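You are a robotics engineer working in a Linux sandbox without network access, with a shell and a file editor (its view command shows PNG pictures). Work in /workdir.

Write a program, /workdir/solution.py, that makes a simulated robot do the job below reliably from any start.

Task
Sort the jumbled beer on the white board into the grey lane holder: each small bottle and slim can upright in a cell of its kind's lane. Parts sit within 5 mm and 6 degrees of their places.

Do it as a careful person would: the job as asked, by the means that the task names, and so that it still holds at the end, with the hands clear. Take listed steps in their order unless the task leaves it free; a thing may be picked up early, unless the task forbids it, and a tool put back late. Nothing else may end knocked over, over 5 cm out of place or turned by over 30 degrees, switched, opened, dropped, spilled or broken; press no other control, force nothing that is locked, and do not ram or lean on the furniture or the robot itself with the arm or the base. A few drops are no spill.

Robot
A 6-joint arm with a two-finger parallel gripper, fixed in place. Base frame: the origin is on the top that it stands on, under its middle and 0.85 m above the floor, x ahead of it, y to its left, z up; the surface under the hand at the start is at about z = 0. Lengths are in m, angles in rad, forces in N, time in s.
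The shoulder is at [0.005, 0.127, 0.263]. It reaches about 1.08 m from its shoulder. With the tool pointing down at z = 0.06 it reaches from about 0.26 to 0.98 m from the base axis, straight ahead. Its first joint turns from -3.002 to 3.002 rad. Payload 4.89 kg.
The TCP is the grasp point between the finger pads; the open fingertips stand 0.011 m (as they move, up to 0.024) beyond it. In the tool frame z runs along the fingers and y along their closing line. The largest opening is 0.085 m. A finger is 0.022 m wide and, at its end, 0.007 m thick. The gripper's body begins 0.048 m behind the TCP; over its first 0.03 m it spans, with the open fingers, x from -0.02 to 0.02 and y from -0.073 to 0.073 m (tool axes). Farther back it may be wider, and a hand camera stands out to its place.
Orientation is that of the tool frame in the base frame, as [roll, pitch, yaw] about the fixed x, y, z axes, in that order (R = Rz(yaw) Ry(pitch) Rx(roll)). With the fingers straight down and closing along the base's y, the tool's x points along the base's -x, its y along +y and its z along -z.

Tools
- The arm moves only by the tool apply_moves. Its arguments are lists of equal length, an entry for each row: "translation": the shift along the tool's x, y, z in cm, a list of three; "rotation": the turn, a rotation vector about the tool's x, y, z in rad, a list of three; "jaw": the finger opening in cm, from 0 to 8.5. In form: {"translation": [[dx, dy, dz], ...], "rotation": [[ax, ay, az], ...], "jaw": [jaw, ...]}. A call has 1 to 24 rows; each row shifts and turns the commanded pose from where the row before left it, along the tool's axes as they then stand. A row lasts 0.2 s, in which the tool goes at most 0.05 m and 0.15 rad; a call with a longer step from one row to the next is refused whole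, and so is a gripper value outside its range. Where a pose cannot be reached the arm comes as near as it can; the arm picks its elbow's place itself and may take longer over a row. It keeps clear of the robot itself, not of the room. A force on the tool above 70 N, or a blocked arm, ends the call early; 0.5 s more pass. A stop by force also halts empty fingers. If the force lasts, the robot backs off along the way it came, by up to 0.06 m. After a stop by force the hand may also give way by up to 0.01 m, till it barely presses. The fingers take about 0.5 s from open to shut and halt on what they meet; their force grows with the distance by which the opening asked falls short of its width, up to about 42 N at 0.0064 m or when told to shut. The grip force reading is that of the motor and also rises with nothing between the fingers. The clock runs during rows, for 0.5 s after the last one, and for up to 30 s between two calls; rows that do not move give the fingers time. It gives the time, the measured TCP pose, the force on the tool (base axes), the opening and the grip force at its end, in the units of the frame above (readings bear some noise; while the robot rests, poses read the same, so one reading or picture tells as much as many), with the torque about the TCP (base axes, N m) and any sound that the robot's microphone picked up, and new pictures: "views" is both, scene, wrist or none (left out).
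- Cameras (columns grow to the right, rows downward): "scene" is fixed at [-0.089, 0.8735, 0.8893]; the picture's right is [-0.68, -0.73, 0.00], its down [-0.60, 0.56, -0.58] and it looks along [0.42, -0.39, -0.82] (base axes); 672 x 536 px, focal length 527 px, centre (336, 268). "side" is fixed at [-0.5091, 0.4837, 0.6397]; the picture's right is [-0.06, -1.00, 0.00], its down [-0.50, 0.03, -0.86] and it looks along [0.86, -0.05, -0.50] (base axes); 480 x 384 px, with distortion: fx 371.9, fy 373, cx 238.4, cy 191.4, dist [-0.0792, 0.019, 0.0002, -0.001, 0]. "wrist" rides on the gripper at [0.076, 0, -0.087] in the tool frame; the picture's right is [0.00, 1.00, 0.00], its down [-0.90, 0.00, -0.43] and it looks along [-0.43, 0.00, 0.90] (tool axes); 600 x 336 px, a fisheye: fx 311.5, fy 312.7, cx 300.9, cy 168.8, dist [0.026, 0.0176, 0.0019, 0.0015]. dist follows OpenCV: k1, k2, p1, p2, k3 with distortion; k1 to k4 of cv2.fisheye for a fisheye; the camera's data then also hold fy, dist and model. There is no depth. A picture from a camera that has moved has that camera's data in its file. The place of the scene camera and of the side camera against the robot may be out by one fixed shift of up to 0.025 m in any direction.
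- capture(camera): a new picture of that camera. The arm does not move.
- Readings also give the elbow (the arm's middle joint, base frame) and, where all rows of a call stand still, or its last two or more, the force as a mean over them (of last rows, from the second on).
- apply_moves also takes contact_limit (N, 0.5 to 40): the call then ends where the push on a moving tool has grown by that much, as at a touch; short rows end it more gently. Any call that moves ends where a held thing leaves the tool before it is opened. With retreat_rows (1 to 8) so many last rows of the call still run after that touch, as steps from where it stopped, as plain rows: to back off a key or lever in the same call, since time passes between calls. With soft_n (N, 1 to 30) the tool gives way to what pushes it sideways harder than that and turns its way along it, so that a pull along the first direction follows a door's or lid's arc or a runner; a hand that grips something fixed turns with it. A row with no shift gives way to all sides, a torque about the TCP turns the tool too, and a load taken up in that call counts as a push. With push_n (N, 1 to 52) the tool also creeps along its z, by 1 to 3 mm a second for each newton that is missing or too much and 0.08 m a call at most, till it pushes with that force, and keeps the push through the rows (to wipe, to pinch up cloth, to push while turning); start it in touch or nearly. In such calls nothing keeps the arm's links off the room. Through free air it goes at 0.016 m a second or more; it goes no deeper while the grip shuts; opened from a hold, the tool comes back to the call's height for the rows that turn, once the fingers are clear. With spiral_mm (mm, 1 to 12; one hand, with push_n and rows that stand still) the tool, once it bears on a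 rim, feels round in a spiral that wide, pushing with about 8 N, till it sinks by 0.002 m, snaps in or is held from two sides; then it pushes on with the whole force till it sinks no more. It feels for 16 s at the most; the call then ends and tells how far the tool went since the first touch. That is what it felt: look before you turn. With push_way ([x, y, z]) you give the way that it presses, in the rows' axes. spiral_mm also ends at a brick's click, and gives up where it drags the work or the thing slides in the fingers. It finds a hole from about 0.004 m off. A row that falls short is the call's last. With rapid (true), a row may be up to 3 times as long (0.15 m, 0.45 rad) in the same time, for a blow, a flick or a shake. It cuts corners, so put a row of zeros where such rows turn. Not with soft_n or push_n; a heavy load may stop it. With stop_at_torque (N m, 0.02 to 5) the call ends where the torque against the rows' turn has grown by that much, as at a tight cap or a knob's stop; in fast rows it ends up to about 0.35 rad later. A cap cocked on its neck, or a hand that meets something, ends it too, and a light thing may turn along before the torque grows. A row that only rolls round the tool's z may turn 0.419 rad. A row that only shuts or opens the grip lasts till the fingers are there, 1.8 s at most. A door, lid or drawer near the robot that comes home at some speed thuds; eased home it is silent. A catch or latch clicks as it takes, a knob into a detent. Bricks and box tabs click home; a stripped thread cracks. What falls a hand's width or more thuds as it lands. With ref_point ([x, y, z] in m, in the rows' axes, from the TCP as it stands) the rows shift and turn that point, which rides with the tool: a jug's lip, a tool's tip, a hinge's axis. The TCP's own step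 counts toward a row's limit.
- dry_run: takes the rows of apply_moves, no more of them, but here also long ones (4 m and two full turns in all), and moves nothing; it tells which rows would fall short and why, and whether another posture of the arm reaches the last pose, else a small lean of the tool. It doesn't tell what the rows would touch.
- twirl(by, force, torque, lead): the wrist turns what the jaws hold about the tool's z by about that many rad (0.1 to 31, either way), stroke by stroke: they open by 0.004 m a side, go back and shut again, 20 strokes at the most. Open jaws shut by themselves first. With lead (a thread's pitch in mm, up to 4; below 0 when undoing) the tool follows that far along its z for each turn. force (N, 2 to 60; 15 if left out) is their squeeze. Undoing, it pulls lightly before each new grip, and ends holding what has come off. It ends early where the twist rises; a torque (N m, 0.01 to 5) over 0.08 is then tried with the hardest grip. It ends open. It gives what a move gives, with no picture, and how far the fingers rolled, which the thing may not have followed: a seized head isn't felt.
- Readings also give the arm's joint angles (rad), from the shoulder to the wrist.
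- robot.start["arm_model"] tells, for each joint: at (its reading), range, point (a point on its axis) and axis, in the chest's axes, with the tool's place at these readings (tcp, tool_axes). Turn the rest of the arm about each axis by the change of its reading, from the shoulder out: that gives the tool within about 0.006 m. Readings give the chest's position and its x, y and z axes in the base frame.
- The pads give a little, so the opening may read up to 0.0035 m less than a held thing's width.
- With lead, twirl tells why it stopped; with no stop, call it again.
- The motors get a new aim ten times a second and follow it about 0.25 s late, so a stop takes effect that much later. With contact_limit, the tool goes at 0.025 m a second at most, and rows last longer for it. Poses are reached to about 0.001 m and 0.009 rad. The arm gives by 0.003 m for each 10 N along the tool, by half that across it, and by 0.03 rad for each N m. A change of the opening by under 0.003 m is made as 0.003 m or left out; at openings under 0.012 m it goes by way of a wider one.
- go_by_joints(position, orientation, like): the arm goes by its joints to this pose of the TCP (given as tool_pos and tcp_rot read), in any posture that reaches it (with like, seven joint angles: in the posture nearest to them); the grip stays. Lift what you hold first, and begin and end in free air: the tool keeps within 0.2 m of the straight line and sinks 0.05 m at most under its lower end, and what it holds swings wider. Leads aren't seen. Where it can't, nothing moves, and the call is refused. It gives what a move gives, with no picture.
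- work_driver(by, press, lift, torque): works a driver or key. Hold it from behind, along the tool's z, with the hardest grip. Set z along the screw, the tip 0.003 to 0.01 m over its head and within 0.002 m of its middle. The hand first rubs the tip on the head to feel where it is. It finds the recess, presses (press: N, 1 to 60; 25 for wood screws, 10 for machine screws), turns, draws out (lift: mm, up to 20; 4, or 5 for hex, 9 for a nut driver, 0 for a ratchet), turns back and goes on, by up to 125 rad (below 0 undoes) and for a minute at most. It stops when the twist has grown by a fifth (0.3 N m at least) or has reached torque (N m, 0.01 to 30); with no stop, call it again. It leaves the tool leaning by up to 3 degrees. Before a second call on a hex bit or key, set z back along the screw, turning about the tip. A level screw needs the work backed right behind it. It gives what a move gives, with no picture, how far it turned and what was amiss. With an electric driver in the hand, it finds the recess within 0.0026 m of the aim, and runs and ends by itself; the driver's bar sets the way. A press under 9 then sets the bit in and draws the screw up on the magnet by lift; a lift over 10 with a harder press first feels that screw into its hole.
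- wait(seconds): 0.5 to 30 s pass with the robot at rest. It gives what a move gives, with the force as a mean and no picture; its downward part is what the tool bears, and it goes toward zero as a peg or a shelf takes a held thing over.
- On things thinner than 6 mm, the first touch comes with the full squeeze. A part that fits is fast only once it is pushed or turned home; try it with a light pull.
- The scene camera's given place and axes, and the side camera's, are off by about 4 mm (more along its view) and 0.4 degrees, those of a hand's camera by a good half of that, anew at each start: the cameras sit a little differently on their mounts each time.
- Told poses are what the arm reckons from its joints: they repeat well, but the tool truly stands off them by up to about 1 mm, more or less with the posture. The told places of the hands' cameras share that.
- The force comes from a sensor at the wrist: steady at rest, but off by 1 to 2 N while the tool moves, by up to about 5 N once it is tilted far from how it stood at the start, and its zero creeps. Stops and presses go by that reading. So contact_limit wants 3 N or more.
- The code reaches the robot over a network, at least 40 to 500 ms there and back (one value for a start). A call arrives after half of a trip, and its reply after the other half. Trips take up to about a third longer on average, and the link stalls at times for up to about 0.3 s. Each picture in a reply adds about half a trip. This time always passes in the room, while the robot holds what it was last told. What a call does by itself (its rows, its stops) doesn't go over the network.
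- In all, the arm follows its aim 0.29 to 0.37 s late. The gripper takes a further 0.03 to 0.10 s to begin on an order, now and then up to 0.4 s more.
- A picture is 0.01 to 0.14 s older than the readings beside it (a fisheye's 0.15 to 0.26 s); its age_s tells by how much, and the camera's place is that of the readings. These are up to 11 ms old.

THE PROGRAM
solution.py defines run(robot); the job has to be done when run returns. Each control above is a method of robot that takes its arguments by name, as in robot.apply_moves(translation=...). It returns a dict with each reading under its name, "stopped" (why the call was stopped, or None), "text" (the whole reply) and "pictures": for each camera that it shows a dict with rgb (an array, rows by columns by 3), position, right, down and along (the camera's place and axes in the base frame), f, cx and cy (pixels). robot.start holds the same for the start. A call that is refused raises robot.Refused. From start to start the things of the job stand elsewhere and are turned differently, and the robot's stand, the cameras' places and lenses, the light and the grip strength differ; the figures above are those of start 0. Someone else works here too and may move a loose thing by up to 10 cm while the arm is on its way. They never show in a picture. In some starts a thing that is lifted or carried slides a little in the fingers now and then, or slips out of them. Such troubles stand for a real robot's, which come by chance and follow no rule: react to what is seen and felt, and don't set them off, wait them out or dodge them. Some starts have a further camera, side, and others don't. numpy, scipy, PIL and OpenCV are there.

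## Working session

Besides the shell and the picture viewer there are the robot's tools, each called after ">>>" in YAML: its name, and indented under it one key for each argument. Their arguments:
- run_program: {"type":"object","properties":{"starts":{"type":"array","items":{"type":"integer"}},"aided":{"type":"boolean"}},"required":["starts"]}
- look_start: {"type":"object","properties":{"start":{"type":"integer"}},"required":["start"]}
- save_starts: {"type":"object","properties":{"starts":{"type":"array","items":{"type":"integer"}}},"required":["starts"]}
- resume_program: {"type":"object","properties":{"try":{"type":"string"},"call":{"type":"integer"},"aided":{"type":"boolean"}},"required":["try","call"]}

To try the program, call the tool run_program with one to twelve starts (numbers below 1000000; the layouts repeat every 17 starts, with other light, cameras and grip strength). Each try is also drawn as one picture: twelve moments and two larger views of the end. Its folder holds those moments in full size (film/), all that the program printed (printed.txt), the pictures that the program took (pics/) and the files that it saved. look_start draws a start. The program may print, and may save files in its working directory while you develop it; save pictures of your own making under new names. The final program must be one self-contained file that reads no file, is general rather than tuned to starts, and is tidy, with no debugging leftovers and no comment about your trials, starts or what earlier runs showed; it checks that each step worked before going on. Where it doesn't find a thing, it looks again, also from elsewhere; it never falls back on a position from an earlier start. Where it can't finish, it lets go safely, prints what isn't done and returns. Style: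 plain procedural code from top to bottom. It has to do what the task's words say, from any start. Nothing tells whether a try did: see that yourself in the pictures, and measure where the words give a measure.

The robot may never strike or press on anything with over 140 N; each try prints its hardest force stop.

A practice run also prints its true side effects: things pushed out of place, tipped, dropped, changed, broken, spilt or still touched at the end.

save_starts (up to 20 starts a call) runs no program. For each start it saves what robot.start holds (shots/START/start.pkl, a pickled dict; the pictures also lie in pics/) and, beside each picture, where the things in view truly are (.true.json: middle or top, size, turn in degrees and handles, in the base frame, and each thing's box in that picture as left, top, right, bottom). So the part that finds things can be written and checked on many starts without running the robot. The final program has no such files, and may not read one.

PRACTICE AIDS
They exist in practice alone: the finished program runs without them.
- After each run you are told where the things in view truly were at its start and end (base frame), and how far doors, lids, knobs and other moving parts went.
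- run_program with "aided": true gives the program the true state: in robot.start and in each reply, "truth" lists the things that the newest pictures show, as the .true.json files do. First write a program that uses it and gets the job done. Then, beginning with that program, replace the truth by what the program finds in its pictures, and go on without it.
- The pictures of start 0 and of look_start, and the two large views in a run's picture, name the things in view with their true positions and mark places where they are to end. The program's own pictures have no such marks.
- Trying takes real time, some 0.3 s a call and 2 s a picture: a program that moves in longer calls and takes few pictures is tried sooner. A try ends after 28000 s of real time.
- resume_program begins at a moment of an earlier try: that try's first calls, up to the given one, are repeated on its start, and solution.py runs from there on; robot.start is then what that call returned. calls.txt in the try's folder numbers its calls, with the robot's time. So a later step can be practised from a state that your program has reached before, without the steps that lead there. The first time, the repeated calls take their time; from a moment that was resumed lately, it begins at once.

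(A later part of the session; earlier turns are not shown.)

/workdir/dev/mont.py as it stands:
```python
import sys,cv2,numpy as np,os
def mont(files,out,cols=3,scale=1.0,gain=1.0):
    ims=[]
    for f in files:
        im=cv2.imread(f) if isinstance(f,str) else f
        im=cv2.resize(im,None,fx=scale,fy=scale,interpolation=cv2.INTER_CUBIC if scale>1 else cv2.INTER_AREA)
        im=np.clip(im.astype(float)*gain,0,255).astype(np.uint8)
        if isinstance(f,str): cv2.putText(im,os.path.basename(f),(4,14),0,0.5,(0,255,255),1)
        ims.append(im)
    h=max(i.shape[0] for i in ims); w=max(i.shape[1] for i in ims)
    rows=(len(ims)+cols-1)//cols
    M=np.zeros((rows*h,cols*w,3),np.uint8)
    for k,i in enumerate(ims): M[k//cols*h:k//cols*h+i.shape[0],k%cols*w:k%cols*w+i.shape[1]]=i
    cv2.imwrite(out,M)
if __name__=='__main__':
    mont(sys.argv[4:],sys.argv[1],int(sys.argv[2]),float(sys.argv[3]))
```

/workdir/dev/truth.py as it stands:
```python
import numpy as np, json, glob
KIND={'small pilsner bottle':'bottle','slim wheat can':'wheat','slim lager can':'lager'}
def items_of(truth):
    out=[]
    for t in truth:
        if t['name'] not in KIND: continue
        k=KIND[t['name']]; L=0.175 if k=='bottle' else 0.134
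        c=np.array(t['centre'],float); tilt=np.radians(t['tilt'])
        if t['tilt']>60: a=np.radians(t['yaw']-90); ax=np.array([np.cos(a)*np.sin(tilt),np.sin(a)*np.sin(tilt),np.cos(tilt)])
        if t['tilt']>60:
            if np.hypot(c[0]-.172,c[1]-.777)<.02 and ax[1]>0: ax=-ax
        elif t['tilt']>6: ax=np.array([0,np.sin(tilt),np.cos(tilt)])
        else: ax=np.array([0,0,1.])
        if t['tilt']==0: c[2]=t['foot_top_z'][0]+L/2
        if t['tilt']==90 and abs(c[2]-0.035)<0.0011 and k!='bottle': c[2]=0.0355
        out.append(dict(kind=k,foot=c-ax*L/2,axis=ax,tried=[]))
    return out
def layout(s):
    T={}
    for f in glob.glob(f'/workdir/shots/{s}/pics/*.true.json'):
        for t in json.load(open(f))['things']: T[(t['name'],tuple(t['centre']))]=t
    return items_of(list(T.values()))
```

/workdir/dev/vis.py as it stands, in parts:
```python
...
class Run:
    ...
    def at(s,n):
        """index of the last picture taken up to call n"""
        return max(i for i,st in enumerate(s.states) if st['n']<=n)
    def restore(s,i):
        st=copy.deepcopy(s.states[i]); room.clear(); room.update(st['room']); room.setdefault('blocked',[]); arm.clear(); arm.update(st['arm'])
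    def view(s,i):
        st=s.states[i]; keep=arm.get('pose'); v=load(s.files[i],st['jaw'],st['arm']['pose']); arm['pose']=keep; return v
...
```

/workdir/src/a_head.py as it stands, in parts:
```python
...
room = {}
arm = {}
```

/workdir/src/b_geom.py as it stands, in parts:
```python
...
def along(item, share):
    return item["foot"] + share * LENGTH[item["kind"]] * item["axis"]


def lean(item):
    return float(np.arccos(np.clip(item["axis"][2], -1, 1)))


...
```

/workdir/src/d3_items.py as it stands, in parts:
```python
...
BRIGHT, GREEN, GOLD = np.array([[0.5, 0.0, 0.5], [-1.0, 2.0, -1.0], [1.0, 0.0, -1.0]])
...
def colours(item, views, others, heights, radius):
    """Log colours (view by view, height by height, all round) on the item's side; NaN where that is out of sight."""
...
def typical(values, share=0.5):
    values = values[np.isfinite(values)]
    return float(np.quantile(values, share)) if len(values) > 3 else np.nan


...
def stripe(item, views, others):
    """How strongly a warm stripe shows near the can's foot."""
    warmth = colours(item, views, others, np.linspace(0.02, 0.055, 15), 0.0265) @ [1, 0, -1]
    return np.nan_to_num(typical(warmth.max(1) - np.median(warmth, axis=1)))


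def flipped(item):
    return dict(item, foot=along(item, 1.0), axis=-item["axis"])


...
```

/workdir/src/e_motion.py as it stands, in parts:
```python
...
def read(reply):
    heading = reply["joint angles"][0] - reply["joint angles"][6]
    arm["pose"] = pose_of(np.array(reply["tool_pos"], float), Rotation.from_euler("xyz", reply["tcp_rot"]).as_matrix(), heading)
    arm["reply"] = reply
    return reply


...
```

View /tmp/a.png

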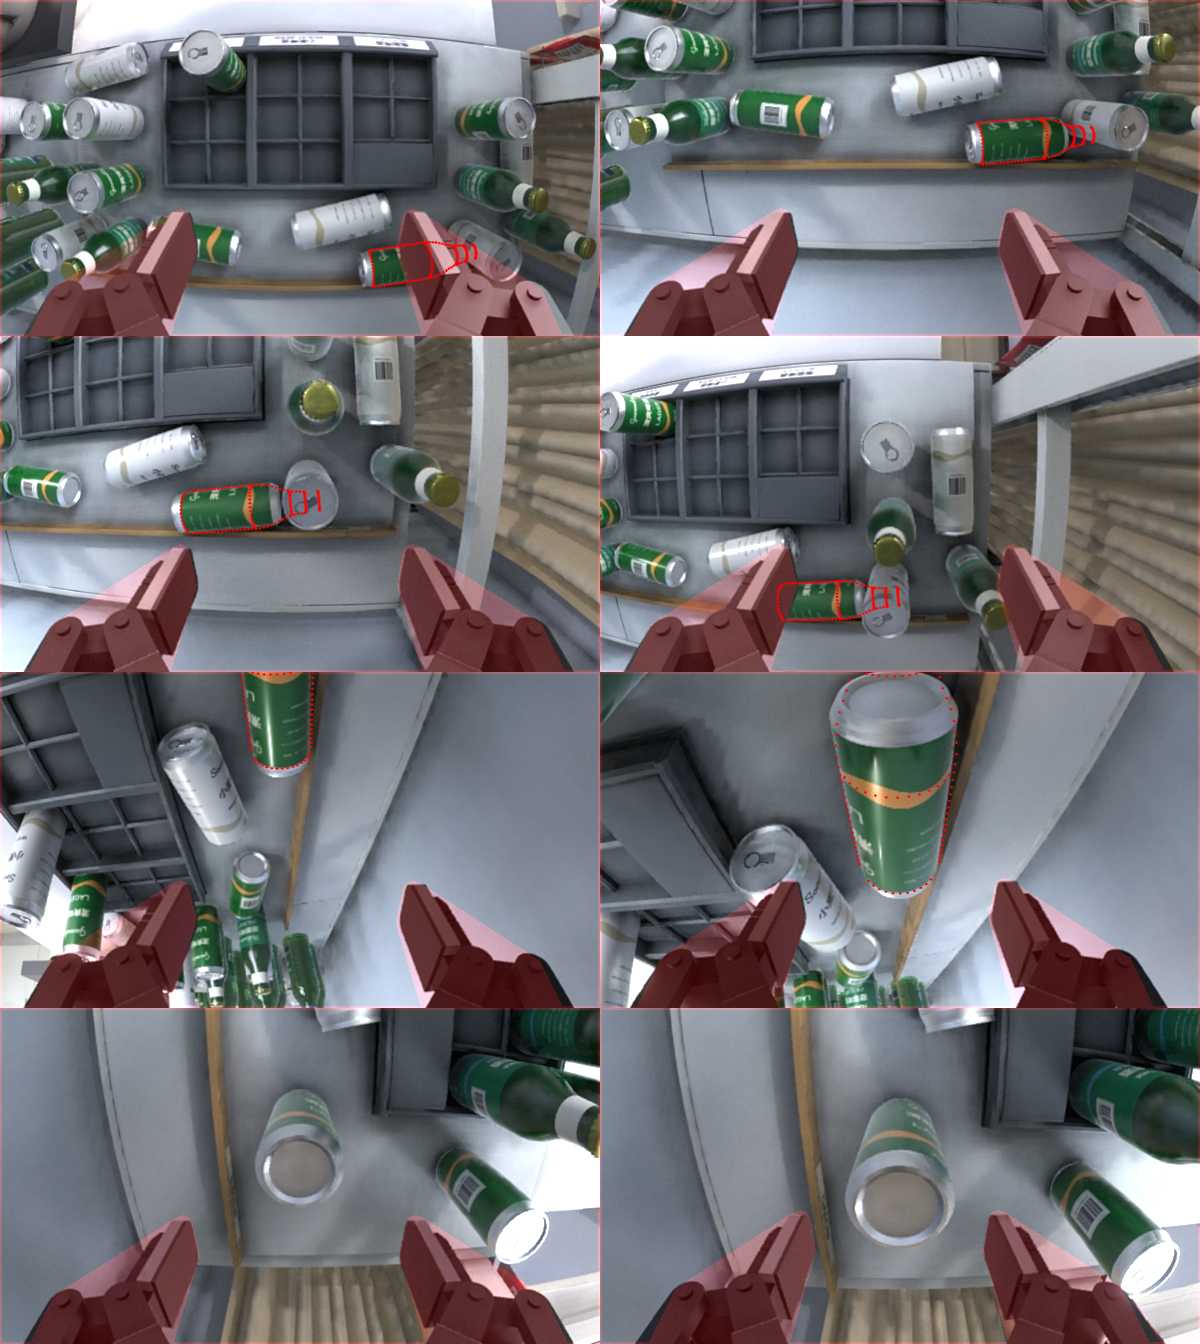

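```bash
cd /workdir && cat > /tmp/g13.py <<'E'
exec(open('/workdir/dev/vis.py').read())
def gold(item,views,others): return typical(colours(item,views,others,np.linspace(0.163,0.172,4),0.014)@GOLD)
for name in sys.argv[1:]:
    R=Run(name); M={'wheat':[],'lager':[]}; G=[]
    for k,l in enumerate(R.log):
        if '  item 2 ' in l:
            n=int(l.split()[1][1:]); i=R.at(n); R.restore(i); v=[R.view(i-1),R.view(i)]
            it=min(room['items'],key=lambda it:np.linalg.norm((along(it,.5 if lean(it)>.8 else 1)-arm['pose'][:3])[:2])); o=[x for x in room['items'] if x is not it]
            if it['kind']=='bottle': G.append(round(gold(it,v[:1],o),2)); continue
            M[it['kind']].append((lean(it)>.8,round(stripe(it,v[:1],o),2),round(stripe(flipped(it),v[:1],o),2),round(stripe(it,v,o),2),round(stripe(flipped(it),v,o),2),n))
    print(name,'gold',G)
    for kind,m in M.items():
        st=np.array([x[1:] for x in m if not x[0]]); ly=np.array([x[1:] for x in m if x[0]])
        print('  ',kind,'standing foot',st[:,0],'top',st[:,1]); print('        lying foot',ly[:,2],'top',ly[:,3])
E
OMP_NUM_THREADS=1 python3 /tmp/g13.py 013_start51 013_start52 013_start55 013_start58 013_start59 > /tmp/o1.txt & OMP_NUM_THREADS=1 python3 /tmp/g13.py 012_start30 012_start31 012_start40 012_start33 011_start21 > /tmp/o2.txt; wait; cat /tmp/o1.txt /tmp/o2.txt | sed -e 's/np.float64//g' -e 's/ 0\./ ./g'
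```

```text
013_start51 gold [nan, .21, nan, .18, .15, nan, .26]
   wheat standing foot [0. . . . . .] top [0. . . . . .]
        lying foot [0.15 .13 .13 .16] top [0.01 .02 .01 .01]
   lager standing foot [0. . . . . . .] top [0. . . . . . .]
        lying foot [0.88 .93 .85] top [0.13 .14 .11]
013_start52 gold [0.25, .32, .24, .31]
   wheat standing foot [0. . . . . . .] top [0. . . . . . .]
        lying foot [0.16 .16 .18 .14] top [0.02 .02 .01 .01]
   lager standing foot [0. . . . . . . . .] top [0. . . . . . . . .]
        lying foot [0.74 1.07 .96 .81] top [0.03 .12 .03 .09]
013_start55 gold [0.26, .18, .25, .21]
   wheat standing foot [0. . . . . . . .] top [0. . . . . . . .]
        lying foot [0.16 .14 .16] top [0.   .02 .01]
   lager standing foot [0. . . . . . . .] top [0. . . . . . . .]
        lying foot [1.04 .71 .94 .79] top [0.09 .06 .1  .09]
013_start58 gold [nan, .42, .25, .19]
   wheat standing foot [0. . . . . . . .] top [0. . . . . . . .]
        lying foot [0.14 .17 .17 .15] top [0.   .03 .01 .01]
   lager standing foot [0. . . . . . . . . .] top [0. . . . . . . . . .]
        lying foot [1.04 .71 .91 .8 ] top [0.08 .09 .23 .07]
013_start59 gold [0.21, .14, .15, .19, nan, .17]
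   wheat standing foot [0. . . . . . .] top [0. . . . . . .]
        lying foot [0.16 .14 .17 .16] top [0.01 .03 .01 .02]
   lager standing foot [0. . . . . . . . .] top [0. . . . . . . . .]
        lying foot [0.76 .83 .8  .85] top [0.08 .05 .11 .05]
012_start30 gold [0.18, .29, nan, .23]
   wheat standing foot [0. . . . . .] top [0. . . . . .]
        lying foot [0.16 .16 .17] top [0.01 .02 .01]
   lager standing foot [0. . . . . .] top [0. . . . . .]
        lying foot [0.77 .86 .73] top [0.06 .11 .12]
012_start31 gold [0.18, .2, .24, .22]
   wheat standing foot [0. . . . . .] top [0. . . . . .]
        lying foot [0.15 .16 .16] top [0.02 .02 .02]
   lager standing foot [0. . . . . .] top [0. . . . . .]
        lying foot [1.02 .73 .8 ] top [0.09 .08 .12]
012_start40 gold [0.23, .24, .24, .23]
   wheat standing foot [0. . . . . . . . . . .] top [0. . . . . . . . . . .]
        lying foot [0.16 .14 .15 .15 .14 .14 .16] top [0.01 .01 .01 .03 .02 .01 .01]
   lager standing foot [0. . . . . .] top [0. . . . . .]
        lying foot [0.82 .9  .78] top [0.17 .03 .08]
012_start33 gold [0.17, .15, .14, .21]
   wheat standing foot [0. . . . . . .] top [0. . . . . . .]
        lying foot [0.16 .14 .16] top [0.01 .01 .01]
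   lager standing foot [0. . . . . .] top [0. . . . . .]
        lying foot [0.83 .98 .81] top [0.14 .05 .11]
011_start21 gold [0.17, .26, .21, .25]
   wheat standing foot [0. . . . . .] top [0. . . . . .]
        lying foot [0.17 .16 .16 .18] top [0.03 .03 .02 .01]
   lager standing foot [0. . . . . .] top [0. . . . . .]
        lying foot [1.08 .75 .77] top [0.09 .19 .08]
```

```bash
cd /workdir && wc -l src/*.py && cat src/d3_items.py
```

```text
   62 src/a_head.py
  271 src/b_geom.py
  266 src/c_plan.py
  107 src/d1_see.py
   72 src/d2_holder.py
  263 src/d3_items.py
  104 src/e_motion.py
  136 src/f_look.py
  214 src/g_job.py
 1495 total
# ---------------------------------------------------------------- finding the items

# Rings that show as edges (radius, height, how far the surface there faces up) and the side's profile (radius, height).
CAN_RINGS = [(0.0248, 0.1347, 0.3), (0.0265, 0.1227, 0.0), (0.027, 0.0085, 0.0), (0.0255, 0.002, -0.3), (0.022, 0.0, -9.0)]
BOTTLE_RINGS = [(0.013, 0.1752, 0.3), (0.0131, 0.1585, 0.1), (0.015, 0.1403, 0.2), (0.027, 0.0927, 0.0), (0.0272, 0.004, 0.0)]
CAN_SIDE = [(0.0268, 0.012), (0.0268, 0.122)]
BOTTLE_SIDE = [(0.0277, 0.008), (0.0277, 0.1), (0.0247, 0.115), (0.0193, 0.128), (0.015, 0.141), (0.013, 0.1585)]
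CERTAIN, SURE, DOUBTFUL = 0.145, 0.12, 0.085
BRIGHT, GREEN, GOLD = np.array([[0.5, 0.0, 0.5], [-1.0, 2.0, -1.0], [1.0, 0.0, -1.0]])


def outline(item, eye):
    """Points on the edges that the item shows to a camera at eye, and the directions of these edges."""
    rings, side = (BOTTLE_RINGS, BOTTLE_SIDE) if item["kind"] == "bottle" else (CAN_RINGS, CAN_SIDE)
    foot, axis = item["foot"], item["axis"]
    level = (eye - foot) @ axis
    out = eye - foot - level * axis + 1e-9
    near, aside = unit(out), unit(np.cross(axis, out))
    points, tangents = [], []
    for index, (radius, height, tilt) in enumerate(rings):
        angles = np.linspace(0, 2 * np.pi, 36, endpoint=False)
        spokes = np.outer(np.cos(angles), near) + np.outer(np.sin(angles), aside)
        ring = foot + height * axis + radius * spokes
        looks = unit(eye - ring)
        rows = ((looks * unit(spokes + tilt * axis)).sum(1) > 0.15) | ((looks @ axis > 0.15) & (index == 0))
        points.append(ring[rows])
        tangents.append(np.cross(axis, spokes[rows]))
    radii, heights = np.transpose(side)
    steps = np.arange(heights[0], heights[-1], 0.005)
    radius = np.interp(steps, heights, radii)
    slope = np.gradient(radius, steps)
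    cosine = (radius + slope * (level - steps)) / np.linalg.norm(out)
    rows = np.abs(cosine) < 0.9
    for sign in (-1, 1):
        spokes = np.outer(cosine[rows], near) + np.outer(sign * np.sqrt(1 - cosine[rows] ** 2), aside)
        points.append(foot + np.outer(steps[rows], axis) + radius[rows, None] * spokes)
        tangents.append(unit(axis + slope[rows, None] * spokes))
    return np.concatenate(points), np.concatenate(tangents)


def item_edges(item, views, others, reach):
    """The edge profiles across the item's visible outline in the views, with their rates for shifts and for turns about its foot."""
    profiles, rates = [np.zeros((0, 2 * reach + 1))], [np.zeros((0, 6))]
    others = [other for other in others if np.linalg.norm(along(other, 0.5) - along(item, 0.5)) < 0.25]
    for view in views:
        points, tangents = outline(item, eye_of(view)[0])
        rows = unhidden(view, points, others)
        rows &= sample(view["free"], project(view, points)) > 0
        if rows.sum() > 8:
            profile, rate, _ = edge_profiles(view, points[rows], tangents[rows], reach)
            profiles.append(profile)
            rates.append(np.hstack([rate, np.cross(points[rows] - item["foot"], rate)]))
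    return np.concatenate(profiles), np.concatenate(rates)


def likeness(item, views, others):
    """How well the item's outline lies on edges, and how many of its points are in view."""
    profiles = item_edges(item, views, others, 10)[0]
    return float(profiles[:, 9:12].max(1).sum() / (len(profiles) + 15)), len(profiles)


def fit_item(item, views, others, moves, rounds=(1.0, 0.35)):
    """The item moved onto the edges in the views, by a mix of the moves (rows of a shift and a turn about its foot)."""
    for share in rounds:
        profiles, rates = item_edges(item, views, others, 30)
        if len(profiles) < 20:
            break
        change = settle(profiles, rates @ moves.T, np.full(len(moves), share)) @ moves
        item = dict(item, foot=item["foot"] + change[:3], axis=Rotation.from_rotvec(change[3:]).apply(item["axis"]))
    return item


def turns_about(item, share, ways):
    """The moves that turn the item by these rotation vectors about a point on its axis."""
    return [[*np.cross(way, item["foot"] - along(item, share)), *way] for way in ways]


def slides(item, shift):
    """The moves of an item that rests on the floor."""
    return np.array([[shift, 0, 0, 0, 0, 0], [0, shift, 0, 0, 0, 0]] + turns_about(item, 0.5, [12 * shift * UP] * (lean(item) > 0.8)))


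def free_moves(item, shift, turn):
    return np.array(list(shift * np.eye(6)[:3]) + turns_about(item, 0.5 if lean(item) > 0.8 else 0.95, turn * np.array(cross_axes(item["axis"]))))


def colours(item, views, others, heights, radius):
    """Log colours (view by view, height by height, all round) on the item's side; NaN where that is out of sight."""
    first, second = cross_axes(item["axis"])
    angles = np.arange(16) * np.pi / 8
    spokes = np.tile(np.outer(np.cos(angles), first) + np.outer(np.sin(angles), second), (len(heights), 1))
    points = item["foot"] + np.outer(np.repeat(heights, 16), item["axis"]) + radius * spokes
    values = []
    for view in views:
        pixels = project(view, points)
        seen = unhidden(view, points, others) & ((unit(eye_of(view)[0] - points) * spokes).sum(1) > 0.3) & (sample(view["free"], pixels) > 0)
        values.append(np.where(seen[:, None], sample(view["light"], pixels) - view["grey"], np.nan))
    return np.reshape(values, (len(views), len(heights), 16, 3))


def typical(values, share=0.5):
    values = values[np.isfinite(values)]
    return float(np.quantile(values, share)) if len(values) > 3 else np.nan


def greenness(item, views, others):
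    return typical(colours(item, views, others, np.linspace(0.05, 0.12 if item["kind"] != "bottle" else 0.1, 8), 0.0265) @ GREEN / 2, 0.7)


def stripe(item, views, others):
    """How strongly a warm stripe shows near the can's foot."""
    warmth = colours(item, views, others, np.linspace(0.02, 0.055, 15), 0.0265) @ [1, 0, -1]
    return np.nan_to_num(typical(warmth.max(1) - np.median(warmth, axis=1)))


def flipped(item):
    return dict(item, foot=along(item, 1.0), axis=-item["axis"])


def outline_peaks(views, points, others, mix, outlines, count):
    """The points of a level grid (with the outline's number) on which one of the outlines fits the overlaid views best."""
    total, weights = 0, 0.05
    for view in views:
        field, free = edge_field(view, points, mix)
        weight = free * np.abs(unit(eye_of(view)[0] - points)[..., 2]) ** 12
        coarse = points[::2, ::2]
        seen = unhidden(view, coarse.reshape(-1, 3), others).reshape(coarse.shape[:2])
        weight *= seen.repeat(2, 0).repeat(2, 1)[:len(points), :points.shape[1]]
        total, weights = total + weight * field, weights + weight
    scores = [agreement(total / weights, flat, edges, 0.002) for flat, edges in outlines]
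    best, which = np.max(scores, 0), np.argmax(scores, 0)
    peaks = map(tuple, np.argwhere((best == maximum_filter(best, 13)) & (best > 0.15)))
    return [(points[peak], which[peak], float(best[peak])) for peak in sorted(peaks, key=lambda peak: -best[peak])[:count]]


def standing_guesses(views, box, others):
    """Rough upright items wherever the views, laid over each other at the height of their tops, show a rim or a cap."""
    cells, spokes, guesses = to_base(grid(box, 0.002)), np.exp(2j * np.pi * np.arange(72) / 72), []
    for kind, mix, ring, count in (("bottle", GOLD, (0.0145 * spokes, -spokes), 7), ("wheat", None, (0.0247 * spokes, spokes ** 2), 24)):
        height = (LENGTH[kind] - 0.001) * UP
        for top, _, rough in outline_peaks(views, cells + floor_under(cells)[..., None] * UP + height, others, mix, [ring], count):
            guesses.append(dict(kind=kind, foot=top - height, axis=UP, rough=rough))
    return guesses


def lying_guesses(views, box, others, least=0.0):
    """Rough lying items wherever the overlaid views show a bright or a green oblong, on the floor or at the least height."""
    cells, turns, guesses = to_base(grid(box, 0.002)), np.exp(1j * np.pi * np.arange(24) / 24), []
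    floor = floor_under(cells)
    cells = cells + np.maximum(np.where(floor == CELL_Z, WALL_Z, floor) + 0.027, least)[..., None] * UP
    side, end = np.linspace(-0.052, 0.052, 27) + 0.0265j, np.linspace(-0.02j, 0.02j, 15) + 0.062
    border, inward = np.concatenate([side, end, -side, -end]), np.repeat([-1j, -1, 1j, 1], [27, 15, 27, 15])
    for kind, mix, count in (("lager", GREEN, 8), ("wheat", BRIGHT + GOLD, 20)):
        for middle, turn, rough in outline_peaks(views, cells, others, mix, [(turn * border, turn * inward) for turn in turns], count):
            axis = np.array([turns[turn].real, turns[turn].imag, 0.0])
            for name, way in [(kind, axis)] + [("bottle", axis), ("bottle", -axis)] * (kind == "lager"):
                guesses.append(dict(kind=name, foot=middle - 0.066 * way, axis=way, rough=rough))
    return guesses


def propped_guesses(views, box, others):
    return lying_guesses(views, np.clip(box, -0.28, 0.28), others, 0.07)


def spine(item):
    return item["foot"] + np.outer(np.linspace(0.02, 0.115, 6), item["axis"])


def overlaps(item, other):
    return item_distance(spine(item), other).min() < RADIUS[item["kind"]] - 0.007


def apart_from(item, items):
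    return [other for other in items if not overlaps(item, other)]


def rested(item):
    """The item moved up or down so that its lowest point is on the floor."""
    sag = RADIUS[item["kind"]] * np.sin(lean(item))
    return dict(item, foot=np.append(item["foot"][:2], floor_under(item["foot"]) + sag))


def tipped(item, direction, angle):
    """The standing item leant by this angle, with its top over the same spot."""
    axis = turn_by(direction) @ [np.sin(angle), 0.0, np.cos(angle)]
    return rested(dict(item, axis=axis, foot=along(item, 1.0) - LENGTH[item["kind"]] * axis))


def propped(item, angle, shift):
    """The lying item shifted along itself and with its top raised by this angle."""
    axis = np.cos(angle) * unit(item["axis"] * [1, 1, 0]) + np.sin(angle) * UP
    return rested(dict(item, axis=axis, foot=along(item, 0.5) + (shift - LENGTH[item["kind"]] / 2) * axis))


def refined(guess, views, others, care):
    """The guess fitted to the views flat on the floor or, with more care and if that fits clearly better, leaning or raised."""
    item = fit_item(guess, views, others, slides(guess, 0.003 if lean(guess) < 0.8 else 0.005))
    item = dict(item, score=likeness(item, views, others)[0])
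    if care:
        starts = [item]
        if lean(item) < 0.8 and item["score"] < SURE:
            starts += [tipped(item, (step + ring / 2) * np.pi / 3, 0.2 + 0.25 * ring) for ring in range(1 + care) for step in range(6)]
        elif care > 1 and item["score"] < CERTAIN:
            ends = [item] if item["kind"] == "bottle" else [item, flipped(item)]
            starts += [propped(end, angle, shift) for end in ends for angle in (0.25, 0.55) for shift in (-0.018, 0.018)]
        fits = [fit_item(start, views, others, free_moves(start, 0.005, 0.1), (1.0, 0.5, 0.2)) for start in starts]
        scores = [likeness(fit, views, others)[0] for fit in fits]
        best = fits[np.argmax(scores)]
        if max(scores) > 1.15 * item["score"] + 0.005 and difference(best, item) > 0.004 and best["foot"][2] > rested(best)["foot"][2] - 0.012:
            item = dict(best, score=max(scores))
    return item


def named(item, views, others):
    """The item with the kind and the way round that its colours tell; None if it is new and too little speaks for it."""
    green = greenness(item, views, others)
    if item["kind"] == "bottle":
        return item if green > 0.04 or np.isnan(green) else None
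    if not np.isnan(green):
        bar = 0.11 if "tried" not in item else 0.07 if item["kind"] == "lager" else 0.16
        item = dict(item, kind="lager" if green > bar else "wheat")
    dark = typical(colours(item, views, others, np.linspace(0.05, 0.12, 8), 0.0265)[..., 1]) < -0.3
    flaws = int(item["score"] < (SURE if lean(item) > 0.8 else CERTAIN)) + (dark and item["kind"] == "wheat")
    if lean(item) > 0.8:
        marks = [stripe(end, views, others) for end in (item, flipped(item))]
        item = flipped(item) if marks[1] > max(marks[0], 0.05) else item
        flaws += max(marks) < 0.05
    return item if flaws < 2 or "tried" in item else None


def best_of(candidates):
    """The candidates that fit best and have room; a doubtful one only where its lane has a cell to spare."""
    items = []
    for item in sorted(filter(None, candidates), key=lambda item: -item["score"]):
        spare = sum(kind == item["kind"] for kind, _, _ in CELLS) > sum(other["kind"] == item["kind"] for other in items)
        gap = box_distance(spine(item), [RACK, STAND] + [TRAY] * (lean(item) > 0.8)).min()
        roomy = gap > 0.012 and len(apart_from(item, items)) == len(items)
        if roomy and item["score"] > (DOUBTFUL if spare else SURE):
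            items.append(item)
    return items


def taken_by(item, items):
    return any(other["score"] > CERTAIN and item_distance(spine(item)[2:4], other).max() < 0.004 for other in filter(None, items))


def find_items(views, known, box, care):
    """All items that the views show within the box; those known from before are looked for first."""
    candidates = [refined(item, views, apart_from(item, known), 0) for item in known]
    items, finals = best_of(candidates), []
    for guess_at in (standing_guesses, lying_guesses, propped_guesses)[:1 + care]:
        for guess in guess_at(views, box, [item for item in items if item["score"] > SURE]):
            if not taken_by(guess, items):
                item = refined(guess, views, apart_from(guess, items), 0)
                candidates += [item] * (item["score"] > 0.6 * DOUBTFUL / care or guess["rough"] > 0.55)
        items = best_of([named(item, views, apart_from(item, items)) for item in candidates])
    for item in sorted(candidates, key=lambda item: -item["score"]):
        if not taken_by(item, finals) and sum(final["score"] > CERTAIN for final in best_of(finals)) < len(CELLS):
            others = apart_from(item, items)
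            item = named(item, views, others) or item
            worth = care > 1 or item["score"] > 0.8 * DOUBTFUL or item["rough"] > 0.45
            finals.append(named(refined(item, views, others, care * worth), views, others))
    return best_of(finals)
```

```bash
cd /workdir && cat src/a_head.py src/d1_see.py
```

```text
"""Sorts the small bottles and slim cans on the board into the cells of the lane holder.

A pose is [x, y, z, heading, roll, pitch] of the TCP; zero angles point the fingers straight down.
An item is a dict with its kind, the middle of its foot and the unit vector from foot to top.
"""
import re

import cv2
import numpy as np
from scipy.ndimage import gaussian_filter1d, maximum_filter
from scipy.optimize import least_squares
from scipy.sparse import coo_matrix
from scipy.sparse.csgraph import dijkstra
from scipy.spatial import cKDTree
from scipy.spatial.transform import Rotation

UP = np.array([0.0, 0.0, 1.0])
OPEN = 0.085

# The things to be sorted.
LENGTH = {"bottle": 0.175, "wheat": 0.134, "lager": 0.134}
RADIUS = {"bottle": 0.0275, "wheat": 0.0265, "lager": 0.0265}
CAP_RADIUS = 0.0145
HULLS = {"bottle": [(0.0275, 0.128), (0.016, 0.175)], "wheat": [(0.0265, 0.134)], "lager": [(0.0265, 0.134)]}

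# The holder and the rack, measured from the middle of the holder (x to the back, y to the left).
LANES = {"lager": -0.134, "wheat": 0.0, "bottle": 0.134}
CELLS = [(kind, x, y + side) for kind, y in LANES.items() for x in (-0.064, 0.0, 0.064)
         for side in (-0.0316, 0.0316) if kind != "bottle" or x < 0.03]
BOARD_Z, CELL_Z, DIVIDER_Z, WALL_Z = 0.009, 0.013, 0.019, 0.0316
BOARD = (-0.1265, 0.25, -0.391, 0.386)
HOLDER = (-0.1215, 0.1035, -0.204, 0.204)

# Obstacles: the frame that they stand in and boxes (from and to in x, y and z).
FLOORS = ("rack", np.array([[-0.60, 0.40, -1.20, 0.42, -0.10, 0.0], [*BOARD, -0.10, BOARD_Z]]))
TRAY = ("holder", np.array([
    [*HOLDER, -0.10, 0.022],                         # dividers
    [-0.1215, -0.091, -0.204, 0.204, -0.10, 0.046],  # label rail
    [0.092, 0.1035, -0.204, 0.204, -0.10, 0.034],    # back wall
    [0.036, 0.1035, 0.06, 0.204, -0.10, 0.034],      # stop of the bottles' lane
    *[[-0.1, 0.1, y - 0.0075, y + 0.0075, -0.10, 0.034] for y in (-0.198, -0.067, 0.067, 0.198)],
]))
RACK = ("rack", np.array([
    [0.2435, 0.2565, -0.391, 0.386, -0.10, 0.03],    # batten
    [0.3735, 1.00, -1.20, 1.00, -0.10, 1.50],        # back wall
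    [0.345, 1.00, -1.20, 1.00, 0.39, 0.60],          # beam on the back wall
    [-0.04, 0.40, 0.416, 0.448, 0.134, 0.158],       # cross bar
    [-0.1265, -0.04, 0.409, 0.50, -0.10, 1.50],      # upright
    [-0.28, -0.1265, 0.385, 0.60, -0.10, 0.60],      # goods that hang on it
    [0.04, 0.40, -1.20, -0.436, -0.10, 0.31],        # stock beside the board
    [-0.13, 0.04, -1.20, -0.49, -0.10, 0.18],
]))
STAND = ("base", np.array([[-0.125, 0.155, -0.125, 0.125, -0.10, 0.10], [-0.015, 0.135, -0.075, 0.075, 0.0, 0.34]]))
ALL_ITEMS = ("rack", np.array([[-0.15, 0.37, -0.43, 0.42, 0.0, 0.19]]))
FIXTURES = [FLOORS, TRAY, RACK, STAND]
SHOULDER = np.array([0.06, 0.0, 0.263])

# What is known so far about the room, the arm and the hand camera.
room = {}
arm = {}


# ---------------------------------------------------------------- pictures

def view_of(picture, jaw=None):
    """A picture made ready for measuring; jaw is the finger opening if it is the hand camera's."""
    rgb = np.asarray(picture["rgb"], np.float32)
    u, _, v = np.linalg.svd(np.column_stack([picture["right"], picture["down"], picture["along"]]))
    view = dict(place=np.array(picture["position"], float), axes=u @ v, on_hand=jaw is not None,
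                focal=np.array([picture["f"], picture.get("fy", picture["f"])]), centre=np.array([picture["cx"], picture["cy"]]),
                dist=picture.get("dist"), fisheye=picture.get("model") == "fisheye", free=np.ones(rgb.shape[:2], np.uint8))
    view["light"] = np.log(cv2.GaussianBlur(rgb, (0, 0), 0.7) + 0.1 * rgb.mean() + 2)
    view["grey"] = np.median((view["light"] - view["light"][..., 1:2]).reshape(-1, 3), axis=0) + np.median(view["light"][..., 1])
    view["grain"] = float(np.median(np.linalg.norm(view["light"][:, 2:] - view["light"][:, :-2], axis=-1))) / 2 + 0.002
    if jaw is not None:
        balls = hand_balls(jaw)
        balls = balls[(balls[:, 2] > -0.07) & (balls[:, 1] > jaw / 2)]
        shell = unit(np.array(np.meshgrid(*[[-1.0, 0.01, 1.0]] * 3)).reshape(3, -1).T)
        points = (balls[:, None, :3] + (balls[:, None, 3:] + 0.0005) * shell).reshape(-1, 3)
        for side in (-1, 1):
            outline = project(view, arm["pose"][:3] + (points * [1, side, 1]) @ axes_of(arm["pose"]).T)
            cv2.fillConvexPoly(view["free"], cv2.convexHull(outline.round().astype(np.int32)), 0)
    view["free"][[0, 1, -2, -1]] = view["free"][:, [0, 1, -2, -1]] = 0
    return view


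def eye_of(view):
    """The camera's place and axes, with what is known of the hand camera's mount."""
    mount = arm["mount"] * view["on_hand"]
    return view["place"] + view["axes"] @ mount[:3], view["axes"] @ Rotation.from_rotvec(mount[3:]).as_matrix()


def project(view, points):
    place, axes = eye_of(view)
    local = (points - place) @ axes
    out = np.hypot(local[..., 0], local[..., 1]) + 1e-9
    angle = np.arctan2(out, local[..., 2])
    k = list(view["dist"] if view["dist"] is not None else [0, 0])
    spread = np.minimum(angle, 1.6) if view["fisheye"] else np.tan(np.minimum(angle, 0.9))
    spread = spread * np.polyval(k[:4 if view["fisheye"] else 2][::-1] + [1], spread ** 2)
    return local[..., :2] * (spread / out)[..., None] * view["focal"] + view["centre"]


def sample(image, pixels):
    flat = pixels.reshape(-1, pixels.shape[-2], 2).astype(np.float32)
    values = cv2.remap(image, flat, None, cv2.INTER_LINEAR, borderMode=cv2.BORDER_REPLICATE)
    return values.reshape(pixels.shape[:-1] + image.shape[2:])


def edge_field(view, points, mix=None):
    """The edges on a level grid of points as complex numbers, of a size up to 1, and where the grid is in view.
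    With a mix of colours they point to where there is more of it; without one their angle is twice their normal's."""
    pixels = project(view, points)
    place, axes = eye_of(view)
    ahead = unit(points - place) @ axes[:, 2] > 0.4
    flat, free = sample(view["light"], pixels), cv2.erode(sample(view["free"], pixels) * ahead, None, iterations=2)
    slopes = cv2.Sobel(flat, -1, 0, 1, scale=0.125) + 1j * cv2.Sobel(flat, -1, 1, 0, scale=0.125)
    if mix is not None:
        return free * (slopes @ mix) / (np.abs(slopes @ mix) + 0.05), free
    power = (np.abs(slopes) ** 2).sum(-1)
    return free * (slopes ** 2).sum(-1) / (power + 0.5 * cv2.GaussianBlur(power, (0, 0), 2.0) + 2 * view["grain"] ** 2), free


def agreement(field, points, edges, step):
    """How well the field agrees with the edges at these points (both complex) when they are centred on each of its cells."""
    cells = np.round(np.column_stack([points.real, points.imag]) / step).astype(int)
    half = np.abs(cells).max(0)
    kernel = np.zeros(2 * half + 1, complex)
    np.add.at(kernel, tuple((cells + half).T), edges / len(points))
    return sum(cv2.filter2D(part(field).astype(np.float32), -1, part(kernel), borderType=cv2.BORDER_CONSTANT) for part in (np.real, np.imag))


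def edge_profiles(view, points, tangents, reach):
    """For each point of an outline, the strength of edges along its normal in the picture, and the pixels that it
    moves along that normal for a shift in the room."""
    pixels = project(view, points)
    slopes = np.stack([project(view, points + 1e-4 * way) - pixels for way in np.eye(3)], -1) / 1e-4
    course = unit(np.einsum("nij,nj->ni", slopes, tangents))
    normal = course[:, ::-1] * [1, -1]
    spots = pixels[:, None] + np.arange(-reach, reach + 1)[:, None] * normal[:, None]
    strips = np.stack([sample(view["light"], spots + aside * course[:, None]) for aside in (-2.0, 0.0, 2.0)])
    across = np.gradient(strips.mean(0), axis=1)
    power = (across ** 2 + 1.5 * np.gradient(across, axis=1) ** 2).sum(-1)
    askew = gaussian_filter1d((((strips[2] - strips[0]) / 4) ** 2).sum(-1), 1.0, axis=1)
    size = np.sqrt(power)
    strength = size / (size + 1.5 * gaussian_filter1d(size, 4.0, axis=1) + 3 * np.sqrt(askew) + 2 * view["grain"])
    free = sample(view["free"], spots)
    return free * (strength - 0.2), np.einsum("ni,nij->nj", normal, slopes), free[:, reach]


def settle(profiles, rates, spread):
    """The change of the unknowns, each within about its spread, that brings most outline points onto edges.
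    rates tells by how many pixels each point moves for a change of each unknown."""
    reach, rates = profiles.shape[1] // 2, rates * spread
    rows, offsets = np.arange(len(rates)), np.arange(-reach, reach + 1)
    random = np.random.default_rng(0)
    best, scatter = np.zeros(len(spread)), np.eye(len(spread)) * 0.6
    for blur in (2.5, 1.5, 1.0, 0.7, 0.7):
        tries = best + random.standard_normal((500, len(spread))) @ scatter * (np.arange(500) > 0)[:, None]
        moved = np.clip(np.rint(tries @ rates.T).astype(int) + reach, 0, 2 * reach)
        scores = gaussian_filter1d(profiles, blur, axis=1)[rows, moved].sum(1) - 0.5 * (tries ** 2).sum(1)
        top = tries[np.argsort(-scores)[:25]]
        best, scatter = top[0], (top - top[0])[1:].T @ (top - top[0])[1:] / 24
        scatter = np.linalg.cholesky(scatter + 1e-9 * np.eye(len(spread))).T
    for width in (2.0, 1.5, 1.5, 1.0, 1.0, 1.0, 1.0, 1.0):
        pull = np.maximum(profiles, 0) ** 2 * np.exp(-0.5 * ((offsets - (rates @ best)[:, None]) / width) ** 2)
        weight = pull.sum(1)
        best = np.linalg.solve((rates.T * weight) @ rates + 0.1 * np.eye(len(spread)), rates.T @ (pull @ offsets))
    return best * spread
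```

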